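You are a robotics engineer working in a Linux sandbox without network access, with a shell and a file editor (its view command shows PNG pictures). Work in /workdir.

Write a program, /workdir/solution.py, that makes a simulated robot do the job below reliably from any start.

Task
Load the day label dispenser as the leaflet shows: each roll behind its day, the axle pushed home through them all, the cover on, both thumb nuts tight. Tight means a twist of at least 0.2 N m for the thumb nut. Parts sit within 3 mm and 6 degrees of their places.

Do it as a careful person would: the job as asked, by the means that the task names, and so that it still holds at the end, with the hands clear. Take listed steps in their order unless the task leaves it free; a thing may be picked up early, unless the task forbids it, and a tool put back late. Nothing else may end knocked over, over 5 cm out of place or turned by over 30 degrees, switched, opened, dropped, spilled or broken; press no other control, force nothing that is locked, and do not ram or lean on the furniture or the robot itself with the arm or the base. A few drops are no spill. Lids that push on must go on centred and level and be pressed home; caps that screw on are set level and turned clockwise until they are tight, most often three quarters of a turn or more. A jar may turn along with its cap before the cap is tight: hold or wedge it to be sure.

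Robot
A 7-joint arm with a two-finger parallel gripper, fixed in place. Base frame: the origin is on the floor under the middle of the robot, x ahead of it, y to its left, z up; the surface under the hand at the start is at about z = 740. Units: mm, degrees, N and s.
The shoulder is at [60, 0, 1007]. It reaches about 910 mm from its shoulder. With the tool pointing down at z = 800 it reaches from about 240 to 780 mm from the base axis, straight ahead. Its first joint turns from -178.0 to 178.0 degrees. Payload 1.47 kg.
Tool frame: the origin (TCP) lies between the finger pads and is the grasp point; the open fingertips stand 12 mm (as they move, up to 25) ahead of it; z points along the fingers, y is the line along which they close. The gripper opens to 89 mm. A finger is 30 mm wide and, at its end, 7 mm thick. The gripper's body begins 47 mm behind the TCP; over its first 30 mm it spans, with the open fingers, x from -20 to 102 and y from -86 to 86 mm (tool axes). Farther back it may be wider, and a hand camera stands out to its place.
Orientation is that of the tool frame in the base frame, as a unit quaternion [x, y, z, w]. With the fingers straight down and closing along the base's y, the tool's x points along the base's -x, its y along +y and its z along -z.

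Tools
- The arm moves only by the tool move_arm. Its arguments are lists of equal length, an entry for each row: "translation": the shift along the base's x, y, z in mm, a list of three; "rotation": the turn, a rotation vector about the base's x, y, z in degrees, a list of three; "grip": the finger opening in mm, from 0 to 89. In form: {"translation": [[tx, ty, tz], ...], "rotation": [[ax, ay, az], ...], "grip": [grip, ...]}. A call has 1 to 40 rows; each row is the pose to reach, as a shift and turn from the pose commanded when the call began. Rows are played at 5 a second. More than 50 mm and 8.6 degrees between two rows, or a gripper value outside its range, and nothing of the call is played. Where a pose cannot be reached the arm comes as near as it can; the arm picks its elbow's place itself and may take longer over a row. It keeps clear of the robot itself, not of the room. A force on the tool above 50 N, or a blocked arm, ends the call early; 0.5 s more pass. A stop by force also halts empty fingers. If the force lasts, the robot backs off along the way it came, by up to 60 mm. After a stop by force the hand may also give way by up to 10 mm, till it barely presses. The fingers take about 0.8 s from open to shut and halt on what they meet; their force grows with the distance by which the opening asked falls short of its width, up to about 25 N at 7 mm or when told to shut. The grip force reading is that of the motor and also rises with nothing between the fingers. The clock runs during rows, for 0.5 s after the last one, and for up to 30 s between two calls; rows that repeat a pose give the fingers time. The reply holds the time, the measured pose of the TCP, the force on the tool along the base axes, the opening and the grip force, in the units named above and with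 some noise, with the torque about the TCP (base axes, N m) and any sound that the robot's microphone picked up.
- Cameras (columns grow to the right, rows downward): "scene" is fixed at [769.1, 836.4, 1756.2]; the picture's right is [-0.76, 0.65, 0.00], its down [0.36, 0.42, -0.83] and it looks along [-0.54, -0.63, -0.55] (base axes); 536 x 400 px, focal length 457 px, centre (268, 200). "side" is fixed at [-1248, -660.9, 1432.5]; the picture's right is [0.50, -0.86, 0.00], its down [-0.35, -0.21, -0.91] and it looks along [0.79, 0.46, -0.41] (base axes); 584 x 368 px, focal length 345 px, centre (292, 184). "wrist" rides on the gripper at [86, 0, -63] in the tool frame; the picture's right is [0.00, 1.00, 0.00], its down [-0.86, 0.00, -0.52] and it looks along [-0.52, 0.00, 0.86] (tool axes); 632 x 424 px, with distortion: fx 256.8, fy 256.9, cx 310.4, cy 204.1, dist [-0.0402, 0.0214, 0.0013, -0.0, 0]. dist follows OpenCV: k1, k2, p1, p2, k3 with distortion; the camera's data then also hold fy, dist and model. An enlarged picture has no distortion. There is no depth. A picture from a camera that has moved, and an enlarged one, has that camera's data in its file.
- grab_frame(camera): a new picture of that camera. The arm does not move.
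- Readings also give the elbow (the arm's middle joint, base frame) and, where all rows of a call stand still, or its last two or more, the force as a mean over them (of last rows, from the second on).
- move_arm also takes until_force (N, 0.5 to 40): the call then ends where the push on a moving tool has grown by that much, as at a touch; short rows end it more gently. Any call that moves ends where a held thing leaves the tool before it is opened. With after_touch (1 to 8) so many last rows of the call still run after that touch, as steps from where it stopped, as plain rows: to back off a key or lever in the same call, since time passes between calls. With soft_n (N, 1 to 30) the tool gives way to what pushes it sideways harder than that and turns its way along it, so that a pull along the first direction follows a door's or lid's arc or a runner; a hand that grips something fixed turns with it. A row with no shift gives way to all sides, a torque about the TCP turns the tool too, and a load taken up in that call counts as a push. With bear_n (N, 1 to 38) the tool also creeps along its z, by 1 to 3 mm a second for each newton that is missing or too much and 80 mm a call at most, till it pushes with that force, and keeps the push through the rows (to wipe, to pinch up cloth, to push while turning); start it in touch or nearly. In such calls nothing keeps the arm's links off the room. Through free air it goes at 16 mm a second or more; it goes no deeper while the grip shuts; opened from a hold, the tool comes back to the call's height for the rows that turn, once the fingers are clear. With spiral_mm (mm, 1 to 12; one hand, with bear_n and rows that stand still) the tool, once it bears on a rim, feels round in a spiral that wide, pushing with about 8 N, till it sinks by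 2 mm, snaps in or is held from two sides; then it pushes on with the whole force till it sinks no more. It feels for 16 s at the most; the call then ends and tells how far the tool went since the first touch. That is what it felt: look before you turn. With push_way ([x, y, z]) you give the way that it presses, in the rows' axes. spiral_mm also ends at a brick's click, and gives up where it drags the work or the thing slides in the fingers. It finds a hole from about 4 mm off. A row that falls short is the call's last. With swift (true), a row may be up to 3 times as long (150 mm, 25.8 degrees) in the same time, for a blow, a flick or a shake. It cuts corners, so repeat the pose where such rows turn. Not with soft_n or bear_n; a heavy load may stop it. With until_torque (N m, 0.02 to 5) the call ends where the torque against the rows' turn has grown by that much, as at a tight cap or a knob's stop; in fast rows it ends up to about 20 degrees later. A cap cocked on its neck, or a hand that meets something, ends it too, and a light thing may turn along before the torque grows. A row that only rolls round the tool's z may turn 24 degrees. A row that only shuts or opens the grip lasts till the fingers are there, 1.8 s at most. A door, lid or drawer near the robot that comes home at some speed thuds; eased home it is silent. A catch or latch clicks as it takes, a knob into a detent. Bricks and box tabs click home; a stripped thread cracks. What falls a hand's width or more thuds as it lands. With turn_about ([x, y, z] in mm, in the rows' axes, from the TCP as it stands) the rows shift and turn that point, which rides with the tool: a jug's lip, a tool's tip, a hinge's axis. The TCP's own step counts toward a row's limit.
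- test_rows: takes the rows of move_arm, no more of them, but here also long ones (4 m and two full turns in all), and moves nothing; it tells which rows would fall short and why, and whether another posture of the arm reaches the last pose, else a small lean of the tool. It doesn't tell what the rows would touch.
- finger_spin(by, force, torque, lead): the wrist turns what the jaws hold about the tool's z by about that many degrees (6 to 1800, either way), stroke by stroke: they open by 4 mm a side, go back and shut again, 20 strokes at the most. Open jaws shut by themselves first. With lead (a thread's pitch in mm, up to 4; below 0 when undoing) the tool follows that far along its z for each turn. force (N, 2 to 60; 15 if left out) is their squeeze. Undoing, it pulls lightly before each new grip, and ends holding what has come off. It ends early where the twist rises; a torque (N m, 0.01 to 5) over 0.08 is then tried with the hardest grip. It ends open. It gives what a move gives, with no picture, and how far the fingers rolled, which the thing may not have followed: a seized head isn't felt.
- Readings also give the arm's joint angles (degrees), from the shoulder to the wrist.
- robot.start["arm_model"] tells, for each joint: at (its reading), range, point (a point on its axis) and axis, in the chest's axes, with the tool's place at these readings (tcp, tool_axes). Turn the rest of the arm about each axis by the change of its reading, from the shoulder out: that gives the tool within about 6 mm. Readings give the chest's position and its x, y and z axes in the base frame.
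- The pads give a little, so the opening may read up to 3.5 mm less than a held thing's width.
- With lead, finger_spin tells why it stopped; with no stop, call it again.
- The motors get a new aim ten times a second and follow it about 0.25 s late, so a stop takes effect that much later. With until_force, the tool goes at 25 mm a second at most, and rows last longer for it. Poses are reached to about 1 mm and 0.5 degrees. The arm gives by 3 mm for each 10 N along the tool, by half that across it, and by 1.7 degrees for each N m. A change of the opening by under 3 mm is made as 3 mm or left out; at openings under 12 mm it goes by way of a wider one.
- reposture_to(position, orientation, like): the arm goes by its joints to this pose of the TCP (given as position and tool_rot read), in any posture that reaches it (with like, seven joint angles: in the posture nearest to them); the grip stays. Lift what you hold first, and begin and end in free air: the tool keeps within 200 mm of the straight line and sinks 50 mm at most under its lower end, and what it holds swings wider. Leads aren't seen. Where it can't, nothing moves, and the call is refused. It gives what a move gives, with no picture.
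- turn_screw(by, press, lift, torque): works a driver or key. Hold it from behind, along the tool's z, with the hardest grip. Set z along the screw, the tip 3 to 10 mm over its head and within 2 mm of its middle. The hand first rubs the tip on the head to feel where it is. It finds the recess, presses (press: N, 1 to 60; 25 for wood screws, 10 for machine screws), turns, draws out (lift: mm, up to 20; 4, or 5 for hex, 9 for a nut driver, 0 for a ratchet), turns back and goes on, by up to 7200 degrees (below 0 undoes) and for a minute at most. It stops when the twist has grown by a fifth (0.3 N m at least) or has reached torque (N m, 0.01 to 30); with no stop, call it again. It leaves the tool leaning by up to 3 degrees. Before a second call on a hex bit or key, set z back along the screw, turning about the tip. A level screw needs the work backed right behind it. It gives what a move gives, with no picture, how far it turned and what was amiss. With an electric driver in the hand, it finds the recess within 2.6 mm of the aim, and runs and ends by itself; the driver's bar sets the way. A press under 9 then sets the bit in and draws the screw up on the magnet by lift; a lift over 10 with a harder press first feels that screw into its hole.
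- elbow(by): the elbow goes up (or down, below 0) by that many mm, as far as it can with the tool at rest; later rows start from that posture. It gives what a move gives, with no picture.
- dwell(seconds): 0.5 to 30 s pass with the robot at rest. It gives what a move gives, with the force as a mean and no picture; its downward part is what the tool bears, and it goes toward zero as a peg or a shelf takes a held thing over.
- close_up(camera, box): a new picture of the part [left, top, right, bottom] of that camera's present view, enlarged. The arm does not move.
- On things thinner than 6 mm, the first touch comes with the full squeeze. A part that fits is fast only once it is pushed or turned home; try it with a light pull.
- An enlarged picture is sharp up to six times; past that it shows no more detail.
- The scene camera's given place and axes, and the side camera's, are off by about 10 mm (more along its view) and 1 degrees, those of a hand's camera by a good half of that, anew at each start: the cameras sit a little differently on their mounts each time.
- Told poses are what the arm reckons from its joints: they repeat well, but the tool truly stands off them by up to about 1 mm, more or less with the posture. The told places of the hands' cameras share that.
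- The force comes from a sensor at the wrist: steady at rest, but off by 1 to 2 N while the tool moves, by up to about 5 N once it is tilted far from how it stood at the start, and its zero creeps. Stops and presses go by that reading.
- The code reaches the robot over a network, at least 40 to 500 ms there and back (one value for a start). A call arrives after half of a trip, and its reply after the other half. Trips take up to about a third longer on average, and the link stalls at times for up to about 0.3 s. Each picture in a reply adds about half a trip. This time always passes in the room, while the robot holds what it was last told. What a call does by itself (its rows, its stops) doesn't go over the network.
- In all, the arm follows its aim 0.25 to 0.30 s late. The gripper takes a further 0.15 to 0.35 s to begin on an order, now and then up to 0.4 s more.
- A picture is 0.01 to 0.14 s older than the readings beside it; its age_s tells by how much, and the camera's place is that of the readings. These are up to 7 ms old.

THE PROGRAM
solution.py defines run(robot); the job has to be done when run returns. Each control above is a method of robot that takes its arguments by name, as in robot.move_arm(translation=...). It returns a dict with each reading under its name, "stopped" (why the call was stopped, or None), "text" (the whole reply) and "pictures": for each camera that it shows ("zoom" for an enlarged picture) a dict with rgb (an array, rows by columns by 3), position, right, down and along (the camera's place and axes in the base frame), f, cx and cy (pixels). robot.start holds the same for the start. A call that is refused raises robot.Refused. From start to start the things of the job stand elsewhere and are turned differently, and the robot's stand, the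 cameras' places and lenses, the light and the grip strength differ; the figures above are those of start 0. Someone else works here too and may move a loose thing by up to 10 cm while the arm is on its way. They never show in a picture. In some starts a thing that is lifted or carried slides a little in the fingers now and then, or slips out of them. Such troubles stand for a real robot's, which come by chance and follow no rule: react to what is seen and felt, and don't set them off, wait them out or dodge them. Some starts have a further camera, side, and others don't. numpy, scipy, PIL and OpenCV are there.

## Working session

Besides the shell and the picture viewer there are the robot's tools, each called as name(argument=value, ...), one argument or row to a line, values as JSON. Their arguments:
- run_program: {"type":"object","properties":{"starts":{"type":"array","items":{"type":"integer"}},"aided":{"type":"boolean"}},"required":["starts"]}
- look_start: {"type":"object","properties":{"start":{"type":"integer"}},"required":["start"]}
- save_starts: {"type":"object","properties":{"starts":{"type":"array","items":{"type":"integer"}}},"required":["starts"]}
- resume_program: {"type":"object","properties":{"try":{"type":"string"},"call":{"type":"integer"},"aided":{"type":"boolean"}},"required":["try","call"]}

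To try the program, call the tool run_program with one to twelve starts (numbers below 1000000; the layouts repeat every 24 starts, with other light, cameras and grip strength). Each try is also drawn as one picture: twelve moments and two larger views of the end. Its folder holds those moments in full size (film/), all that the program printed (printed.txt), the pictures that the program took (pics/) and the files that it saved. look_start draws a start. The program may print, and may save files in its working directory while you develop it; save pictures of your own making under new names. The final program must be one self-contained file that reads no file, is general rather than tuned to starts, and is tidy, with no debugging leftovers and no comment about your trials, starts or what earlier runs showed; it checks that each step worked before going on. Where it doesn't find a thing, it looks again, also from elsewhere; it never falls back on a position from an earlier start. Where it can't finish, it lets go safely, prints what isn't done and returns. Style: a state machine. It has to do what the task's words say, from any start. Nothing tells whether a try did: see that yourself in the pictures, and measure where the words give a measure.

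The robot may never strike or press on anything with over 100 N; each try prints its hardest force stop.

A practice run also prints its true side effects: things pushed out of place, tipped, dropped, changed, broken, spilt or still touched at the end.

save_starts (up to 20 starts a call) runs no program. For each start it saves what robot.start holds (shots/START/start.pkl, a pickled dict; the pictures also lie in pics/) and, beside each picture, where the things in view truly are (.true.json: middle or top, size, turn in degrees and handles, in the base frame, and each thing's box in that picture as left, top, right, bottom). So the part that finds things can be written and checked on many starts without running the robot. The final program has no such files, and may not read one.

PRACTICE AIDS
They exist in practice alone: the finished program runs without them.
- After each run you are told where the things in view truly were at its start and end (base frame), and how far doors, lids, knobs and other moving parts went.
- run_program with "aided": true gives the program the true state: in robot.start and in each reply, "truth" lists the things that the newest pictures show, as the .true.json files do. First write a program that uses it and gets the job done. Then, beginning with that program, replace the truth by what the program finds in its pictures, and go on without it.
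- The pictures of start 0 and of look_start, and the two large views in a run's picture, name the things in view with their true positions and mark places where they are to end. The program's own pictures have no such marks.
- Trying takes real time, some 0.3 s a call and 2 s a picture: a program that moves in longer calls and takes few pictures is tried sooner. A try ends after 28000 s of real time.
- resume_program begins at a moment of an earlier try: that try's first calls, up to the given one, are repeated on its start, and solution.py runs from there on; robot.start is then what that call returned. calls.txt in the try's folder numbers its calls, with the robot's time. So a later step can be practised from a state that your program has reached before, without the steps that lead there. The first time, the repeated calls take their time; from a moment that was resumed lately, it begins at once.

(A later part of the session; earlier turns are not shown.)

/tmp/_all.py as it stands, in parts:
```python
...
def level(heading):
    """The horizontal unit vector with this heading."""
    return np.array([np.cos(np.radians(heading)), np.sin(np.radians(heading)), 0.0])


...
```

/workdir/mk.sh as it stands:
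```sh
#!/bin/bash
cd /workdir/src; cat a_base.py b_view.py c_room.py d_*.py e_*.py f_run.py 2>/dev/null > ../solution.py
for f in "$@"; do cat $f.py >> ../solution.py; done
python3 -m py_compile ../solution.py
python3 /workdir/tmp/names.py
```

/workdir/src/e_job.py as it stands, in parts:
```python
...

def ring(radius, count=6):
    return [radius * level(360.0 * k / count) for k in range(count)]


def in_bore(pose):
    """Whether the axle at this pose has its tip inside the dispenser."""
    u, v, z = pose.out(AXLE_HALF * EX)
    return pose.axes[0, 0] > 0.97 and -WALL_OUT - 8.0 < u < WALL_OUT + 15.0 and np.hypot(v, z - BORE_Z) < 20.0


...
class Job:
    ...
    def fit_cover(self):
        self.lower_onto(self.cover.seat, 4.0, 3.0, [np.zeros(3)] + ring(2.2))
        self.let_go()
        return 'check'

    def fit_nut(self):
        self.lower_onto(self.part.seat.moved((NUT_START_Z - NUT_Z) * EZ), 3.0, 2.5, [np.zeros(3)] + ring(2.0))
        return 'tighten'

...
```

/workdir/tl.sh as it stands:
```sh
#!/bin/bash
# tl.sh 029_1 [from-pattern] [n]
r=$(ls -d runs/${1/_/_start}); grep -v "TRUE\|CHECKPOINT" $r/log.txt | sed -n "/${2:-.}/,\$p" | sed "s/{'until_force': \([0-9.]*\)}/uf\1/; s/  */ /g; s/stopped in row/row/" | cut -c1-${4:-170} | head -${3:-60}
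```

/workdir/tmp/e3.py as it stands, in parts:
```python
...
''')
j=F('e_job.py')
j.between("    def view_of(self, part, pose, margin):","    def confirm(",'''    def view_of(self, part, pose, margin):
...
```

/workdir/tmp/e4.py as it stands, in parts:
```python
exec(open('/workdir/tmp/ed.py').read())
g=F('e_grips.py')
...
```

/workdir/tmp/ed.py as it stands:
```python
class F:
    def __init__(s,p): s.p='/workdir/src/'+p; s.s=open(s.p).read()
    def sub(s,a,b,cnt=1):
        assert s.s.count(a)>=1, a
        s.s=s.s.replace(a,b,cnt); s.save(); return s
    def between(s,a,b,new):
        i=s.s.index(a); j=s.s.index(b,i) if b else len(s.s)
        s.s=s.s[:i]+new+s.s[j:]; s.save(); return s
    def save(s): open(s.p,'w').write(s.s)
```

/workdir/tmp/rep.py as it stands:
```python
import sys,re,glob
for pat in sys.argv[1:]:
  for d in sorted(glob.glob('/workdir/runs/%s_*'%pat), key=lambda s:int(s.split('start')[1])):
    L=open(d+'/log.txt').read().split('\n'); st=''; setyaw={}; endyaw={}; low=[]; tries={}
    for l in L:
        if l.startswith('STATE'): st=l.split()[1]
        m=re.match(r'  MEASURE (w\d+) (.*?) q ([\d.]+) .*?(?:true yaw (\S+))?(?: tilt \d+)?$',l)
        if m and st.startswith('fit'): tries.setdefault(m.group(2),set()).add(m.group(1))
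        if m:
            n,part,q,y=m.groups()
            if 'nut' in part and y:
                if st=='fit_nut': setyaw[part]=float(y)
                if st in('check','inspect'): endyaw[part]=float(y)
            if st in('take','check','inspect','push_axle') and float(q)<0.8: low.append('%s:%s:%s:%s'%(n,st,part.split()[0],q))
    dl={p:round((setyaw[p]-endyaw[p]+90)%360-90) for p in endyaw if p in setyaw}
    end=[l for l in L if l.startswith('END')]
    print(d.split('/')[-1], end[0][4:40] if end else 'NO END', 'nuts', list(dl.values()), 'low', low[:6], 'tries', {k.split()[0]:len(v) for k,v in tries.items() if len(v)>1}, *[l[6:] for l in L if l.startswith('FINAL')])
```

```bash
cd /workdir && python3 tmp/rep.py 035 036 041 042 048 049 054 055 | sed -n 's/^\([^ ]*\) .*tries \({.*}\).*/\1 \2/p' | grep -v "{}"; grep -c "" /dev/null; grep -h "TROUBLE" runs/0{35,36,42,48,55}_*/log.txt | cut -c1-110 | sed 's/row [0-9]*/row/' | sort | uniq -c | sort -rn | head -30; ./tl.sh 055_6 "STATE take SUN nut" 14 170
```

```text
035_start4 {'brown': 2}
035_start14 {'blue': 6}
042_start3 {'cover': 5}
042_start10 {'MON': 4}
042_start16 {'MON': 18}
048_start53 {'black': 2, 'SUN': 2}
048_start84 {'SUN': 4}
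048_start88 {'cover': 3}
048_start90 {'cover': 3}
048_start94 {'cover': 3}
049_start3 {'SUN': 4}
049_start20 {'cover': 5, 'MON': 6, 'SUN': 5}
055_start14 {'cover': 4, 'SUN': 4}
055_start15 {'black': 2, 'SUN': 7}
055_start20 {'MON': 6}
0
     13 TROUBLE fit_axle axle dropped
     10 TROUBLE search orange roll the orange roll was not found
      9 TROUBLE fit_cover cover dropped
      9 TROUBLE fit_axle axle the arm was stopped on its way: out of reach
      8 TROUBLE search SUN nut the SUN nut was not found
      6 TROUBLE take MON nut the fingers did not close on the MON nut
      6 TROUBLE fit_roll blue roll the blue roll is not seen in the fingers
      6 TROUBLE fit_nut MON nut dropped
      5 TROUBLE survey cover the arm was stopped on its way: out of reach
      5 TROUBLE survey SUN nut the arm was stopped on its way: out of reach
      4 TROUBLE survey yellow roll the yellow roll was not found
      4 TROUBLE locate None the arm was stopped on its way: out of reach
      3 TROUBLE take axle the fingers did not close on the axle
      3 TROUBLE take axle the axle is no longer where it was
      3 TROUBLE take SUN nut the fingers did not close on the SUN nut
      3 TROUBLE survey axle the arm was stopped on its way: out of reach
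      3 TROUBLE fit_roll red roll the arm was stopped on its way: stopped in row: the held thing left the tool; the 
      2 TROUBLE take yellow roll the yellow roll cannot be reached where it lies
      2 TROUBLE take axle the fingers met something beside the axle
      2 TROUBLE take axle the axle has left the fingers
      2 TROUBLE take axle the axle cannot be reached where it lies
      2 TROUBLE take MON nut the MON nut is no longer where it was
      2 TROUBLE search axle the axle was not found
      2 TROUBLE fit_nut SUN nut the arm was stopped on its way: stopped in row: the held thing left the tool; the co
      2 TROUBLE fit_nut SUN nut dropped
      2 TROUBLE fit_nut MON nut the MON nut did not go down into its place
      1 TROUBLE take red roll the red roll has left the fingers
      1 TROUBLE take red roll the fingers met something beside the red roll
      1 TROUBLE take blue roll the hand was stopped: stopped in row: the held thing left the tool; the commanded pos
      1 TROUBLE take SUN nut the SUN nut is no longer where it was
STATE take SUN nut t=924
 [393 t=929.3] 16 p=[-264.1 122.7 102.8] F=[-0.5 -0.1 -0.5] M=[-0.02 -0.14 -0.02] w=56.4 gf=0.1 j=[52, 20, -23, 113, 11, 48, -7] 
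 MEASURE w0394 SUN nut q 1.00 [-263.8 122.9 8.4] moved [0.2 0.2 0.4] [ 0. 0. -0.] h 46.9 z 90.0 err [ 1.1 -0.4 0.6] true yaw -170.9 tilt 0
 MEASURE w0394 SUN nut q 0.98 [-264. 122.8 8. ] moved [-0. 0. 0.] [ 0. 0. -0.] h 18.1 z 90.0 err [ 0.9 -0.5 0.2] true yaw -170.9 tilt 0
 [395 t=931.7] 4 p=[-263.6 122.7 83.3] F=[-0.6 -0.1 0. ] M=[ 0.01 -0.12 -0.01] w=38.4 gf=0.0 j=[51, 22, -22, 114, 12, 45, -8] 
 [396 t=935.3] 14 uf5.0 p=[-264.4 123.2 28.2] F=[-0.7 -0.2 0. ] M=[ 0.02 -0.13 -0.01] w=38.4 gf=0.2 j=[49, 29, -19, 115, 15, 38, -10] 
 [397 t=937.6] 4 p=[-264.4 123.1 28.3] F=[-0.7 -0.2 0. ] M=[ 0. -0.13 -0.01] w=0.0 gf=17.5 j=[49, 29, -19, 115, 15, 38, -10] 
TROUBLE take SUN nut the fingers did not close on the SUN nut
Setback: the fingers did not close on the SUN nut.
STATE recover SUN nut t=938
 [399 t=939.6] 3 p=[-264.4 123.1 28.3] F=[-0.7 -0.1 0. ] M=[ 0.01 -0.12 -0.01] w=0.0 gf=18.1 j=[49, 29, -19, 115, 15, 38, -10] 
 [400 t=942.8] 8 uf10.0 p=[-264.2 122.7 88.8] F=[-0.7 -0.3 0.1] M=[ 0.01 -0.13 -0.02] w=0.0 gf=17.6 j=[52, 22, -23, 114, 12, 46, -8] 
 SWIVEL 401 10 [52.6, 22.4, -23.6, 114.1, 12.7, 46.1, -8.4]
 [401 t=944.0] elbow {'by': 300.0} p=[-264.3 122.6 88.4] F=[-0.6 -0.3 0.1] M=[ 0.01 -0.1 -0.02] w=0.0 gf=18.1 j=[52, 22, -23, 114, 12, 46, -8] {'out of reach, approached 
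```

```bash
cd /workdir && cat > tmp/e1.py <<'EOF'
exec(open('/workdir/tmp/ed.py').read())
f = F('e_job.py')
f.between("def ring(radius", "def in_bore", '''def ring(radius, count=6, first=0.0):
    return [radius * level(first + 360.0 * k / count) for k in range(count)]


def lattice(gap):
    """Level shifts that cover a disc evenly, the nearest first."""
    return [np.zeros(3)] + ring(gap) + ring(np.sqrt(3.0) * gap, first=30.0) + ring(2.0 * gap)


''')
f.sub("[np.zeros(3)] + ring(2.2))", "lattice(1.8))")
f.sub("[np.zeros(3)] + ring(2.0))", "lattice(1.5))")
EOF
python3 tmp/e1.py; ./mk.sh dev m; grep CHECKPOINT runs/055_start19/log.txt | head -6
```

```text
CHECKPOINT survey 25 54.5
CHECKPOINT take 45 69.1
CHECKPOINT take 61 106.6
CHECKPOINT take 77 142.7
CHECKPOINT survey 88 163.9
CHECKPOINT take 115 200.8
```

```bash
cd /workdir && ls && cat mk.sh && wc -l src/*.py && ls runs | tail -15
```

```text
__pycache__
body.py
lg.sh
lib0.py
mk.sh
pics
runs
shots
solution.py
src
src_bak1
src_bak2
src_bak3
src_bak4
src_bak5
src_bak6
start0
tl.sh
tmp
#!/bin/bash
cd /workdir/src; cat a_base.py b_view.py c_room.py d_*.py e_*.py f_run.py 2>/dev/null > ../solution.py
for f in "$@"; do cat $f.py >> ../solution.py; done
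python3 -m py_compile ../solution.py
python3 /workdir/tmp/names.py
   349 src/a_base.py
   258 src/b_view.py
    78 src/c_room.py
   337 src/d_parts.py
   130 src/d_spot.py
   137 src/dev.py
   176 src/e_grips.py
   740 src/e_job.py
     9 src/f_run.py
     6 src/h.py
    25 src/m.py
     4 src/mc.py
    41 src/md.py
     4 src/mr.py
    21 src/x1.py
     7 src/x10.py
     6 src/x11.py
    59 src/x2.py
    40 src/x3.py
    19 src/x4.py
    45 src/x5.py
     8 src/x6.py
    34 src/x7.py
    18 src/x8.py
    32 src/x9.py
  2583 total
053_start40
053_start41
054_start41
055_start0
055_start10
055_start13
055_start14
055_start15
055_start17
055_start19
055_start20
055_start23
055_start4
055_start5
055_start6
```

```bash
cd /workdir && ./mk.sh dev m && cat src/a_base.py src/b_view.py src/c_room.py
```

```text
"""Loads the day label dispenser: seven rolls, the axle, the cover and two thumb nuts.

The day strip on the dispenser gives the dispenser's frame and calibrates the
hand camera.  That frame has its origin on the table under the middle of the
axle, u along the axle toward MON, v toward the day strip and z up.  A state
machine then looks for each part, fits it, and checks it before going on.
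Units: mm, degrees, N.
"""
from collections import namedtuple
from contextlib import suppress
from functools import lru_cache
from itertools import product

import cv2
import numpy as np
from scipy.ndimage import gaussian_filter1d, grey_dilation
from scipy.optimize import least_squares
from scipy.spatial.transform import Rotation

# The arm and its hand.
SHOULDER = np.array([60.0, 0.0, 1007.0])
ARM_SPAN = 641.0            # shoulder to wrist centre, with the elbow still a little bent
UPPER_ARM, FOREARM, WRIST_BACK, WRIST_SIDE = 298.0, 351.0, 247.0, 76.0
LENS = np.array([86.0, 0.0, -63.0])
LENS_ALONG = np.array([-0.517, 0.0, 0.856])
MOUNT_SPREAD = np.array([4.0, 4.0, 9.0, 0.6, 0.6, 0.6])     # how far the camera may sit from its told place
TABLE_NOMINAL = 740.0
OPEN = 89.0

# The dispenser, in its own frame.
DAYS = ('blue', 'yellow', 'red', 'brown', 'green', 'orange', 'black')
BAY_U = 93.0 - 31.0 * np.arange(7)
BASE_TOP = 20.0
LABEL_V, LABEL_Z, LABEL_HALF = 43.8, 20.4, (13.5, 9.7)
WALL_IN, WALL_OUT, WALL_HALF, WALL_TOP = 110.0, 123.5, 30.0, 77.5
BORE_Z = 46.0
STUD_U, STUD_TOP = 117.0, 95.5
TRAY_TOP = 4.0
EASEL_FOOT, EASEL_SLOPE = -150.0, 0.675
AXLE_REST = np.array([0.0, 101.0, 17.0])

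# The loose parts.
ROLL_R, ROLL_HALF, CORE_R = 26.0, 12.5, 12.5
AXLE_HALF, ROD_R, KNOB_R, KNOB_LENGTH = 131.0, 5.0, 11.0, 20.0
AXLE_DIP = 0.023             # the slope of the axle as it lies on its knob and its tip
COVER_HALF, COVER_Z = np.array([130.0, 28.0, 3.0]), 81.0
NUT_R, NUT_HALF, NUT_Z = 13.5, 8.0, 92.0

EX, EY, EZ = np.eye(3)


def unit(v):
    return v / np.linalg.norm(v, axis=-1, keepdims=True)


def wrap(angle):
    return (angle + 180.0) % 360.0 - 180.0


def turn(vector):
    """The matrix of a rotation vector in degrees."""
    return Rotation.from_rotvec(vector, degrees=True).as_matrix()


def turn_between(start, end):
    """The rotation vector, in degrees, that takes one orientation to another."""
    return Rotation.from_matrix(end @ start.T).as_rotvec(degrees=True)


def level(heading):
    """The horizontal unit vector with this heading."""
    return np.array([np.cos(np.radians(heading)), np.sin(np.radians(heading)), 0.0])


def heading_of(v):
    return float(np.degrees(np.arctan2(v[1], v[0])))


def attitude(heading, lean=0.0, side=0.0):
    """A tool orientation: fingers down with the camera toward `heading`, then the
    fingers swung toward that heading by `lean` and to the left of it by `side`."""
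    x = level(heading)
    y = np.cross(-EZ, x)
    return turn(lean * y) @ turn(side * x) @ np.column_stack([x, y, -EZ])


def split(R):
    """An orientation as the heading of the upright tool and the tilt that follows."""
    axis = np.cross(-EZ, R[:, 2])
    size = np.linalg.norm(axis)
    tilt = axis / max(size, 1e-9) * np.degrees(np.arctan2(size, -R[2, 2]))
    return heading_of((turn(-tilt) @ R)[:, 0]), tilt


def azimuth(p):
    return heading_of(p - SHOULDER)


def from_shoulder(p, R):
    """The way from the shoulder to the TCP in tool axes; poses may be stacked."""
    return np.moveaxis(np.einsum('...i,...ij->...j', p - SHOULDER, R), -1, 0)


def stretch(p, R):
    """How far the wrist centre is from the shoulder at this tool pose."""
    x, y, z = from_shoulder(p, R)
    return np.hypot(z - WRIST_BACK, np.hypot(x, y) - WRIST_SIDE)


def wrist_roll(p, R):
    """Roughly the last joint's angle: zero with the camera facing away from the shoulder."""
    x, y, _ = from_shoulder(p, R)
    return np.degrees(np.arctan2(y, x))


def strain(p, R):
    """A cost for poses that fold the elbow tightly or straighten the wrist, where it may flip over."""
    x, y, z = from_shoulder(p, R)
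    span = stretch(p, R)
    rise = np.arccos(np.clip((FOREARM ** 2 + span ** 2 - UPPER_ARM ** 2) / (2.0 * FOREARM * span), -1.0, 1.0))
    bend = np.degrees(np.arctan2(np.hypot(x, y) - WRIST_SIDE, z - WRIST_BACK) - rise)
    return 0.05 * np.maximum(300.0 - span, 0.0) + np.maximum(42.0 - bend, 0.0)


def in_reach(p, R, margin=0.0):
    x, y, _ = from_shoulder(p, R)
    span = stretch(p, R)
    return (span > 190.0) & (span < ARM_SPAN - margin) & (np.abs(wrist_roll(p, R)) < 155.0) & (np.hypot(x, y) > 150.0)


def lean_into_reach(p, R):
    """The orientation, tipped away from the shoulder as far as the reach demands."""
    axis = np.cross(level(azimuth(p)), EZ)
    for angle in np.arange(0.0, 70.0, 1.0):
        tipped = turn(angle * axis) @ R
        if stretch(p, tipped) <= ARM_SPAN:
            return tipped
    return R


def tip_ahead(opening):
    """How far the fingertips stand ahead of the TCP: they swing on 55 mm links."""
    return float(np.sqrt(55.0 ** 2 - (opening / 2.0 - 9.0) ** 2) - 29.9)


class Frame:
    """A rigid placement: `out` takes its coordinates to the parent's, `into` back."""

    def __init__(self, origin, axes):
        self.origin, self.axes = np.asarray(origin, float), np.asarray(axes, float)

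    def out(self, points):
        return np.asarray(points, float) @ self.axes.T + self.origin

    def into(self, points):
        return (np.asarray(points, float) - self.origin) @ self.axes

    def carry(self, inner):
        return Frame(self.out(inner.origin), self.axes @ inner.axes)

    def holding(self, other):
        return Frame(self.into(other.origin), self.axes.T @ other.axes)

    def inverse(self):
        return Frame(self.into(np.zeros(3)), self.axes.T)

    def moved(self, by):
        return Frame(self.origin + by, self.axes)

    def backed(self, distance):
        return self.moved(-distance * self.axes[:, 2])

    def spun(self, vector):
        """Turned about its own origin, by a rotation vector in its own axes."""
        return Frame(self.origin, self.axes @ turn(vector))

    @property
    def heading(self):
        return heading_of(self.axes[:, 0])


WORLD = Frame(np.zeros(3), np.eye(3))


def flat_frame(origin, heading):
    return Frame(origin, turn(heading * EZ))


def axis_frame(origin, axis):
    """The frame with this first axis whose second axis is level."""
    x = unit(np.asarray(axis, float))
    y = unit(np.cross(EZ, x)) if abs(x[2]) < 0.999 else unit(EY - x * x[1])
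    return Frame(origin, np.column_stack([x, y, np.cross(x, y)]))


class Trouble(Exception):
    """A step did not work out; the state machine decides what follows."""


class Hand:
    """The arm and gripper, driven by absolute poses."""

    def __init__(self, robot):
        self.robot = robot
        self.grip, self.stuck = OPEN, False
        self.model = robot.start['arm_model']
        self.chest = Frame(robot.start['chest position'], np.transpose(robot.start['chest axes']))
        self.note(robot.start)
        self.aim_p, self.aim_R = self.p, self.R

    def note(self, reply):
        self.reply = reply
        self.p = np.array(reply['position'], float)
        self.R = Rotation.from_quat(reply['tool_rot']).as_matrix()
        self.joints = np.array(reply['joint angles'], float)
        self.width = float(reply['grip_width'])
        self.force = np.array(reply.get('mean force', reply['force']), float)
        self.moment = np.array(reply['moment'], float)

    def resync(self, reply):
        """Takes over a reply after which the arm's aim is no longer the last row."""
        self.note(reply)
        self.aim_p, self.aim_R = self.p, self.R

    @property
    def frame(self):
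        return Frame(self.p, self.R)

    @property
    def squeezing(self):
        return self.width > self.grip + 2.5

    def play(self, poses, grip=None, **options):
        """Runs through the poses; tells whether it got to the last without a stop."""
        if grip is not None:
            self.grip = float(np.clip(grip, 0.0, OPEN))
        for first in range(0, len(poses), 40):
            part = poses[first:first + 40]
            reply = self.robot.move_arm(
                translation=[(p - self.aim_p).tolist() for p, _ in part],
                rotation=[turn_between(self.aim_R, R).tolist() for _, R in part],
                grip=[self.grip] * len(part), **options)
            if reply['stopped'] or 'out of reach' in reply['text']:
                start_p, start_R = self.aim_p, self.aim_R
                way, spin = part[-1][0] - start_p, turn_between(start_R, part[-1][1])
                self.resync(reply)
                if "row's line" in (reply['stopped'] or '') and way @ way > 0.01:
                    share = (self.p - start_p) @ way / (way @ way)
                    self.aim_p, self.aim_R = start_p + share * way, turn(share * spin) @ start_R
                return False
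            self.note(reply)
            self.aim_p, self.aim_R = part[-1]
        return True

    def line(self, p=None, R=None, step=30.0, rest=0, **options):
        """Goes straight to a pose, by `step` mm a row, and stays for `rest` rows."""
        p = self.aim_p if p is None else np.asarray(p, float)
        R = self.aim_R if R is None else R
        shift, spin = p - self.aim_p, turn_between(self.aim_R, R)
        n = int(np.ceil(max(np.linalg.norm(shift) / step, np.linalg.norm(spin) / min(7.0, step), 1)))
        parts = [(i + 1) / n for i in range(n)] + [1.0] * rest
        return self.play([(self.aim_p + k * shift, turn(k * spin) @ self.aim_R) for k in parts], **options)

    def shift(self, by, **options):
        return self.line(self.aim_p + by, **options)

    def swing(self, start, end, step, wound):
        """Poses from one to another around the shoulder; `wound` tells roughly how the wrist is rolled at both."""
        (p0, R0), (p1, R1) = start, end
        (h0, tilt0), (h1, tilt1) = split(R0), split(R1)
        a0, da = azimuth(p0), wrap(azimuth(p1) - azimuth(p0))
        roll0, roll1 = wound + wrap(np.array([h0 - a0, h1 - a0 - da]) - wound)
        r0, r1 = (np.linalg.norm((p - SHOULDER)[:2]) for p in (p0, p1))
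        length = np.linalg.norm([r1 - r0, np.radians(da) * max(r0, r1), p1[2] - p0[2]])
        angle = abs(roll1 - roll0 + da) + np.linalg.norm(tilt1 - tilt0)
        n = int(np.ceil(max(length / step, angle / 6.0, 1)))
        poses = []
        for k in np.arange(1, n) / n:
            p = SHOULDER + (r0 + k * (r1 - r0)) * level(a0 + k * da)
            p[2] = p0[2] + k * (p1[2] - p0[2])
            R = turn(tilt0 + k * (tilt1 - tilt0)) @ attitude(a0 + k * da + roll0 + k * (roll1 - roll0))
            poses.append((p, lean_into_reach(p, R)))
        return poses + [(p1, R1)]

    def route(self, p, R, height, step=40.0):
        """The way to a pose, no lower than `height` while it goes across: its rise, crossing and descent."""
        ends = [(self.aim_p, self.aim_R), (np.asarray(p, float), R)]
        above = [np.array([q[0], q[1], max(q[2], height)]) for q, _ in ends]
        stops = [ends[0]] + [(q, lean_into_reach(q, Q)) for q, (_, Q) in zip(above, ends)] + [ends[1]]
        wound, legs = -self.joints[-1] * np.array([1.0, 1.0, 0.0, 0.0]), []
        for leg, (start, end) in enumerate(zip(stops, stops[1:])):
            poses = [start]
            for q, Q in self.swing(start, end, step, wound[leg:leg + 2]):
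                q0, Q0 = poses[-1]
                spin = turn_between(Q0, Q)
                n = int(np.ceil(max(np.linalg.norm(spin) / 8.0, np.linalg.norm(q - q0) / 48.0, 1)))
                poses += [(q0 + (q - q0) * k / n, turn(spin * k / n) @ Q0) for k in range(1, n + 1)]
            legs.append(poses[1:])
        return legs

    def travel(self, legs, grip=None):
        if not self.play(sum(legs, []) + legs[-1][-1:] * 2, grip=grip):
            self.stuck = not self.reply['stopped']
            raise Trouble('the arm was stopped on its way: %s' % (self.reply['stopped'] or 'out of reach'))
        self.trim()

    def trim(self):
        """In free air: takes out what has crept in between the aim and the reading."""
        p, R = self.aim_p, self.aim_R
        if np.abs(self.p - p).max() > 1.2 or np.linalg.norm(turn_between(self.R, R)) > 0.45:
            self.aim_p, self.aim_R = self.p, self.R
            self.line(p, R, rest=1)

    def raise_elbow(self):
        self.note(self.robot.elbow(by=300.0))

    def tool_at(self, joints):
        """The tool's pose for these joint angles."""
        tool = Frame(self.model['tcp'], np.transpose(self.model['tool_axes']))
        for k in reversed(range(len(joints))):
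            point, axis = np.array(self.model['point'][k]), np.array(self.model['axis'][k])
            tool = Frame(point, turn((joints[k] - self.model['at'][k]) * axis)).carry(tool.moved(-point))
        return self.chest.carry(tool)

    @property
    def tangled(self):
        return self.stuck or abs(self.joints[2]) > 120.0 or abs(self.joints[4]) > 90.0 or self.joints[5] < -50.0

    def untangle(self):
        """Raises the arm by its joints and, high above the table, gives it its plain posture again."""
        self.stuck = False
        self.shift(max(TABLE_NOMINAL + 200.0 - self.p[2], 0.0) * EZ)
        raised = np.clip(self.joints, *(np.array(self.model['range']) + [25.0, -25.0]).T)
        raised[[1, 3]] = 15.0, 70.0
        for goal in (raised, np.array([azimuth(self.p), 15.0, 0.0, 70.0, 0.0, 80.0, 0.0])):
            hops = int(np.abs(goal - self.joints).max() / 25.0) + 1
            for joints in np.linspace(self.joints, goal, hops + 1)[1:]:
                tool = self.tool_at(joints)
                with suppress(self.robot.Refused):
                    self.resync(self.robot.reposture_to(position=tool.origin.tolist(), like=joints.tolist(),
                                                        orientation=Rotation.from_matrix(tool.axes).as_quat().tolist()))

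        self.line(grip=opening, rest=3)

    def feel(self):
        """The steady force on the tool."""
        self.line(rest=2)
        return self.force


class View:
    """An enlarged picture of the hand camera, with the camera's corrected place."""

    def __init__(self, picture, tool, opening, mount, within=WORLD, tint=None):
        self.rgb = picture['rgb']
        self.f = float(picture['f'])
        self.centre = np.array([picture['cx'], picture['cy']], float) - 0.5
        left, _, right = np.linalg.svd(np.column_stack([picture[k] for k in ('right', 'down', 'along')]))
        self.told = within.holding(Frame(picture['position'], left @ right))
        self.tool, self.opening = within.holding(tool), opening
        self.remount(mount)
        self.free = self.clear_of_fingers(1.2 if mount.origin.any() else 7.0)
        smooth = cv2.GaussianBlur(self.rgb.astype(np.float32), (0, 0), 0.8)
        self.white = white_of(smooth, self.free) if tint is None else tint
        self.colour = (smooth / self.white).astype(np.float32)
< truncated lines 367-378 >
...mera.axes.T)

    def on_level(self, pixels, z):
        """Where the pixels' rays meet the level plane at height z."""
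        rays = self.rays(pixels)
        return self.camera.origin + rays * (z - self.camera.origin[2]) / np.minimum(rays[..., 2:], -1e-3)

    def scale_at(self, point):
        """Pixels to the millimetre at a point."""
        return self.f / max(self.camera.into(point)[2], 1.0)

    def outline(self, points):
        """The mask of the convex outline of a set of points."""
        mask = np.zeros(self.rgb.shape[:2], np.uint8)
        pixels = np.clip(self.project(points), -4000, 4000)
        cv2.fillConvexPoly(mask, cv2.convexHull(np.round(pixels * 4).astype(np.int32)), 1, shift=2)
        return mask.astype(bool)

    def clear_of_fingers(self, margin):
        tip, inner = tip_ahead(self.opening), self.opening / 2.0
        blocks = [((-20, 20), (-52, 52), (-75, -47))]
        for s in (-1, 1):
            blocks.append(((-15, 15), (s * inner, s * (inner + 7)), (tip - 42, tip)))
            blocks.append(((-8, 8), (s * inner, s * (inner + 13)), (tip - 42, tip - 8)))
            blocks.append(((-15, 15), (s * min(inner - 2, 14), s * (inner + 42)), (tip - 80, tip - 56)))
            blocks.append(((-15, 15), (s * (inner - 3), s * (inner + 24)), (tip - 58, tip - 38)))
        free = np.ones(self.rgb.shape[:2], bool)
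        for spans in blocks:
            free &= ~self.outline(self.tool.out(corners(*[(min(a) - margin, max(a) + margin) for a in spans])))
        return free

    def sample(self, image, pixels):
        """The image at the pixels (rows by columns by 2); NaN where it does not show the scene."""
        pixels = np.clip(pixels, -10, 5000).astype(np.float32)
        x, y = pixels[..., 0], pixels[..., 1]
        values = cv2.remap(image.astype(np.float32), x, y, cv2.INTER_LINEAR)
        seen = cv2.remap(self.free.astype(np.float32), x, y, cv2.INTER_LINEAR) > 0.99
        values[~seen] = np.nan
        return values

    def hued(self, middle, width):
        return bell(wrap(self.hue - middle), 0.0, width)

    def plan(self, image, frame, us, vs, z):
        """The image as laid flat on the plane z of a frame; rows follow vs, columns us."""
        u, v = np.meshgrid(us, vs)
        return self.sample(image, self.project(frame.out(np.dstack([u, v, np.full_like(u, z)]))))


def corners(xs, ys, zs):
    return np.array([(x, y, z) for x in xs for y in ys for z in zs], float)


def bell(x, middle, width):
    return np.exp(-0.5 * ((x - middle) / width) ** 2)


def ramp(x, low, high):
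    return np.clip((x - low) / (high - low), 0.0, 1.0)


def white_of(rgb, free):
    """The colour of a picture's bright neutral surfaces, which is mostly the table's."""
    top, low = rgb.max(2), rgb.min(2)
    plain = free & (top - low < 0.22 * top) & (top < 253)
    if plain.sum() < 500:
        return np.full(3, 230.0)
    plain &= top >= np.percentile(top[plain], 60)
    return np.median(rgb[plain], axis=0)


HUES = {'blue': (220, 16), 'yellow': (55, 10), 'red': (358, 9), 'green': (135, 18), 'orange': (27, 9)}


def label_maps(view):
    """How much each pixel looks like each of the brightly coloured day labels."""
    return {name: view.hued(*hue) * ramp(view.sat, 0.1, 0.3) for name, hue in HUES.items()}


def find_strip(view, centre, half, headings, res):
    """Searches around `centre` for the row of day labels: (score, the dispenser's frame)."""
    ground = flat_frame(centre, 0.0)
    steps = np.arange(-half, half + res / 2, res)
    size = max(3, int(14 / res) | 1)
    maps = {}
    for name, image in label_maps(view).items():
        flat = np.nan_to_num(view.plan(image, ground, steps, steps, BASE_TOP))
        maps[name] = np.log(cv2.blur(flat, (size, size)) + 0.03)
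    best = (-np.inf, None)
    for heading in headings:
        total = 0.0
        for name, image in maps.items():
            dx, dy, _ = BAY_U[DAYS.index(name)] * level(heading) / res
            total = total + cv2.warpAffine(image, np.array([[1, 0, -dx], [0, 1, -dy]]), image.shape[::-1],
                                           borderValue=np.log(0.03))
        total = cv2.GaussianBlur(total, (0, 0), 2.5 / res)
        row, col = np.unravel_index(total.argmax(), total.shape)
        if total[row, col] > best[0]:
            origin = ground.out([steps[col], steps[row], 0.0]) - LABEL_V * level(heading + 90)
            best = (total[row, col], flat_frame(origin, heading))
    return float(np.exp(best[0] / len(maps))), best[1]


def steps_along(profiles, offsets, span):
    """For each row of profiles, where it rises most steeply and by how much."""
    slope = np.nan_to_num(profiles[:, 2 * span:] - profiles[:, :-2 * span], nan=-1e3)
    peak = np.clip(slope.argmax(1), 1, slope.shape[1] - 2)
    rows = np.arange(len(slope))
    before, at, after = (slope[rows, peak + k] for k in (-1, 0, 1))
    fine = np.clip(0.5 * (after - before) / np.maximum(2 * at - before - after, 1e-6), -1, 1)
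    inside = (at >= before) & (at >= after) & (np.minimum(before, after) > -1e3)
    return offsets[peak + span] + fine * (offsets[1] - offsets[0]), np.where(inside, at, 0.0)


def sightings(view, frame, points, normals, found, good):
    """Packs what a view shows of the labels: their points and normals, the pixel normals and the pixels found."""
    good = good & ~behind_walls(frame.into(view.camera.origin), points)
    pixels = view.project(frame.out(found))
    tangent = unit(view.project(frame.out(found + np.cross(EZ, normals))) - pixels)
    across = tangent[:, ::-1] * [1, -1] / view.scale_at(frame.out([0, LABEL_V, BASE_TOP]))
    return points[good], normals[good], across[good], pixels[good]


def label_middles(view, frame, reach):
    """Measures the middles of the brightly coloured labels."""
    points, found, good = [], [], []
    us, vs = (np.arange(-half - reach, half + reach, 0.5) for half in LABEL_HALF)
    for name, image in label_maps(view).items():
        middle = np.array([BAY_U[DAYS.index(name)], LABEL_V, LABEL_Z])
        flat = np.nan_to_num(view.plan(image, frame, middle[0] + us, middle[1] + vs, LABEL_Z))
        flat = cv2.GaussianBlur(cv2.blur(flat, (55, 39), borderType=cv2.BORDER_CONSTANT), (0, 0), 4.0)
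        row, col = np.unravel_index(flat.argmax(), flat.shape)
        points += [middle] * 2
        found += [middle + [us[col], vs[row], 0.0]] * 2
        good += [flat[row, col] > 0.25] * 2
    return sightings(view, frame, np.array(points), np.tile([EX, EY], (len(HUES), 1)), np.array(found), np.array(good))


def label_edges(view, frame, reach):
    """Measures the borders of all labels."""
    points, normals = [], []
    for u in BAY_U:
        for s in (-1, 1):
            for k in np.linspace(-0.75, 0.75, 5):
                points += [(u + s * LABEL_HALF[0], LABEL_V + k * LABEL_HALF[1], LABEL_Z),
                           (u + k * LABEL_HALF[0], LABEL_V + s * LABEL_HALF[1], LABEL_Z)]
                normals += [s * EX, s * EY]
    points, normals = np.array(points), np.array(normals)
    offsets = np.arange(-reach - 0.6, reach + 0.65, 0.1)
    darkest = cv2.GaussianBlur(view.rgb.min(2).astype(np.float32), (0, 0), 0.7)
    profiles = view.sample(darkest, view.project(frame.out(points[:, None] + offsets[:, None] * normals[:, None])))
    offset, strength = steps_along(profiles, offsets, 5)
    good = (strength > 18) & np.isfinite(profiles).all(1)
    return sightings(view, frame, points, normals, points + offset[:, None] * normals, good)


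def behind_walls(eye, points, margin=4.0):
    """Which of the points (dispenser frame) an end wall hides from the eye."""
    k = np.linspace(0.03, 0.6, 40)[:, None, None]
    u, v, z = np.abs(points + k * (eye - points)).transpose(2, 0, 1)
    return ((u > WALL_IN - margin) & (u < WALL_OUT + margin) & (v < WALL_HALF + margin)
            & (z < WALL_TOP + margin)).any(0)


def calibrate(views, guesses):
    """Fits the camera's mount and the dispenser's frame to the label borders in all views.

    Also gives the share of the borders found, and how far any one view had to be shifted.
    """
    start = guesses[0]

    def unpack(x):
        return (Frame(x[:3], turn(x[3:6])), flat_frame(start.origin + x[6:9], start.heading + x[9]),
                x[11:].reshape(-1, 3))

    def misfit(x):
        mount, frame, wobble = unpack(x)
        parts = []
        for view, (points, normals, across, pixels), off in zip(views, edges, wobble):
            seen = view.project(frame.out(points + x[10] * normals) + off, view.told.carry(mount))
            parts.append(((seen - pixels) * across).sum(1))
        return np.concatenate(parts)

    def beliefs(x):
        return np.concatenate([x[:6] / MOUNT_SPREAD, [start.origin[2] + x[8] - TABLE_NOMINAL, x[10] / 0.2], x[11:] / shake])

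    x = np.zeros(11 + 3 * len(views))
    for measure, reach, noise, shake in ((label_middles, 20.0, 1.0, 0.3), (label_edges, 2.2, 0.4, 0.7),
                                         (label_edges, 1.2, 0.25, 0.3), (label_edges, 1.0, 0.2, 0.2)):
        edges = [measure(view, guess, reach) for view, guess in zip(views, guesses)]
        root = 1.0
        for _ in range(4):
            x = least_squares(lambda x: np.append(root * misfit(x) / noise, beliefs(x)), x, x_scale='jac', max_nfev=6).x
            root = 1.0 / np.hypot(1.0, misfit(x) / noise)
        mount, frame, wobble = unpack(x)
        for view in views:
            view.remount(mount)
        guesses = [frame.moved(off) for off in wobble]
    gaps = np.abs(misfit(x))
    return mount, frame, float(np.sum(gaps < 0.3)) / (20 * len(DAYS) * len(views)), float(np.abs(wobble).max())


class Eye:
    """The hand camera."""

    def __init__(self, robot, hand):
        self.robot, self.hand = robot, hand
        self.mount, self.within, self.tint = WORLD, WORLD, None
        picture = robot.start['pictures']['wrist']
        self.size = np.array(picture['rgb'].shape[1::-1], float)
        self.f, self.centre = picture['f'], np.array([picture['cx'], picture['cy']])
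        self.in_tool = hand.frame.holding(View(picture, hand.frame, hand.width, self.mount).told)

    def look(self, points=None):
        """A picture, enlarged to the given points if there are any."""
        low, high = np.zeros(2), self.size
        if points is not None:
            q = self.hand.frame.carry(self.in_tool).carry(self.mount).into(self.within.out(points))
            q = q[:, :2] / np.maximum(q[:, 2:], 1.0)
            pixels = np.clip(q * (1 - 0.02 * np.minimum((q ** 2).sum(1), 1.5))[:, None] * self.f + self.centre, 0, self.size)
            part = np.clip((np.ptp(pixels, axis=0) / self.size).max(), 1 / 6.0, 1.0)
            low = np.clip((pixels.min(0) + pixels.max(0) - part * self.size) / 2, 0, (1 - part) * self.size)
            high = low + part * self.size
        reply = self.robot.close_up(camera='wrist', box=[int(k) for k in (*low, *high)])
        return View(reply['pictures']['zoom'], self.hand.frame, self.hand.width, self.mount, self.within, self.tint)


def viewpoint(target, distance, R, off_axis=0.0):
    """The TCP that shows the target at this distance, `off_axis` degrees clear of the picture's middle."""
    return target - R @ (LENS + distance * turn(off_axis * EY) @ LENS_ALONG)


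def outside(excess):
    """The signed distance to a box, from how far a point lies beyond it along each axis."""
    return np.sqrt(sum(np.maximum(k, 0.0) ** 2 for k in excess)) + np.minimum(np.maximum.reduce(excess), 0.0)


def block(us, vs, zs):
    return lambda points: outside([np.abs(points[..., k] - (low + high) / 2) - (high - low) / 2
                                   for k, (low, high) in enumerate((us, vs, zs))])


def easel(foot):
    """The room behind the dispenser that is left to the leaflet, which leans back from v = foot."""
    def distance(points):
        u, v, z = np.moveaxis(points, -1, 0)
        return np.max([(v + EASEL_SLOPE * z - foot) / np.hypot(1.0, EASEL_SLOPE), z - 275.0, -470.0 - u], axis=0)
    return distance


FIXTURES = [block((-122.5, 122.5), (-36, 56), (0, BASE_TOP)),
            block((-WALL_IN, WALL_IN), (-22.5, 22.5), (0, 36)),
            block((WALL_IN, WALL_OUT), (-WALL_HALF, WALL_HALF), (0, WALL_TOP)),
            block((-WALL_OUT, -WALL_IN), (-WALL_HALF, WALL_HALF), (0, WALL_TOP)),
            *[block((u - 5, u + 5), (-5, 5), (0, STUD_TOP)) for u in (STUD_U, -STUD_U)],
            block((-400, -179), (-86, 65), (0, TRAY_TOP)),                       # the rolls' tray
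            *[block((-396, -183), (v - 2, v + 2), (0, 14)) for v in (-73, -30, 12, 56)],
            block((-75, 75), (-107, -91), (0, 5)),                              # the cover's rest
            *[block((u - 5, u + 5), (-136, -66), (0, 12)) for u in (-80, 80)],
            block((-75, 75), (93, 109), (0, 5)),                                # the axle's rest
            *[block((u - 6, u + 6), (89, 113), (0, 22)) for u in (-80, 80)],
            lambda points: points[..., 2] + 0.5]


def ground_under(point):
    """The height of the fitted cover, the dispenser's base, the tray or the table under a point."""
    u, v, z = point
    if z > COVER_Z and abs(u) < COVER_HALF[0] and abs(v) < COVER_HALF[1]:
        return COVER_Z + COVER_HALF[2]
    if abs(u) < WALL_IN and -36 < v < 56:
        return BASE_TOP
    return TRAY_TOP if -400 < u < -179 and -86 < v < 65 else 0.0


def skin(xs, ys, zs, gap):
    """Points over the surface of a box."""
    spans = [np.linspace(a, b, int(np.ceil(abs(b - a) / gap)) + 1) for a, b in (xs, ys, zs)]
    grid = np.stack(np.meshgrid(*spans, indexing='ij'), -1)
    inner = np.zeros(grid.shape[:3], bool)
    inner[1:-1, 1:-1, 1:-1] = True
    return grid[~inner]


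HAND_BODY = np.vstack([skin((-20, 20), (-50, 50), (-77, -47), 8), skin((-30, 30), (-52, 52), (-110, -77), 12),
                       skin((-52, 42), (-45, 45), (-150, -90), 14), skin((-45, 45), (-58, 45), (-290, -150), 22),
                       skin((24, 104), (-18, 18), (-84, -47), 8), skin((35, 80), (-8, 8), (-120, -78), 12),
                       skin((-54, -30), (-24, 24), (-90, -78), 8)])


def finger_points(opening):
    tip, inner = tip_ahead(opening), opening / 2.0
    finger = [skin((-15, 15), (inner, inner + 7), (tip - 42, tip), 4)]
    for up, out in ((8, 12), (18, 14), (30, 18), (42, 23), (54, 28), (62, 37), (70, 45), (85, 42)):
        knuckle = 0.1 * (OPEN - opening) * ramp(up, 42.0, 62.0)
        finger.append(skin((-8, 8), (inner + 7, inner + out + knuckle), (tip - up, tip - up), 6))
    finger = np.vstack(finger)
    return np.vstack([finger, finger * [1, -1, 1]])


@lru_cache(maxsize=64)
def hand_points(opening):
    """Points over the gripper and wrist, in the tool frame."""
    return np.vstack([finger_points(opening), HAND_BODY])


def clearance(points, obstacles):
    """How far points of the dispenser frame stay from the obstacles."""
    return min(float(distance(points).min()) for distance in obstacles)
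```

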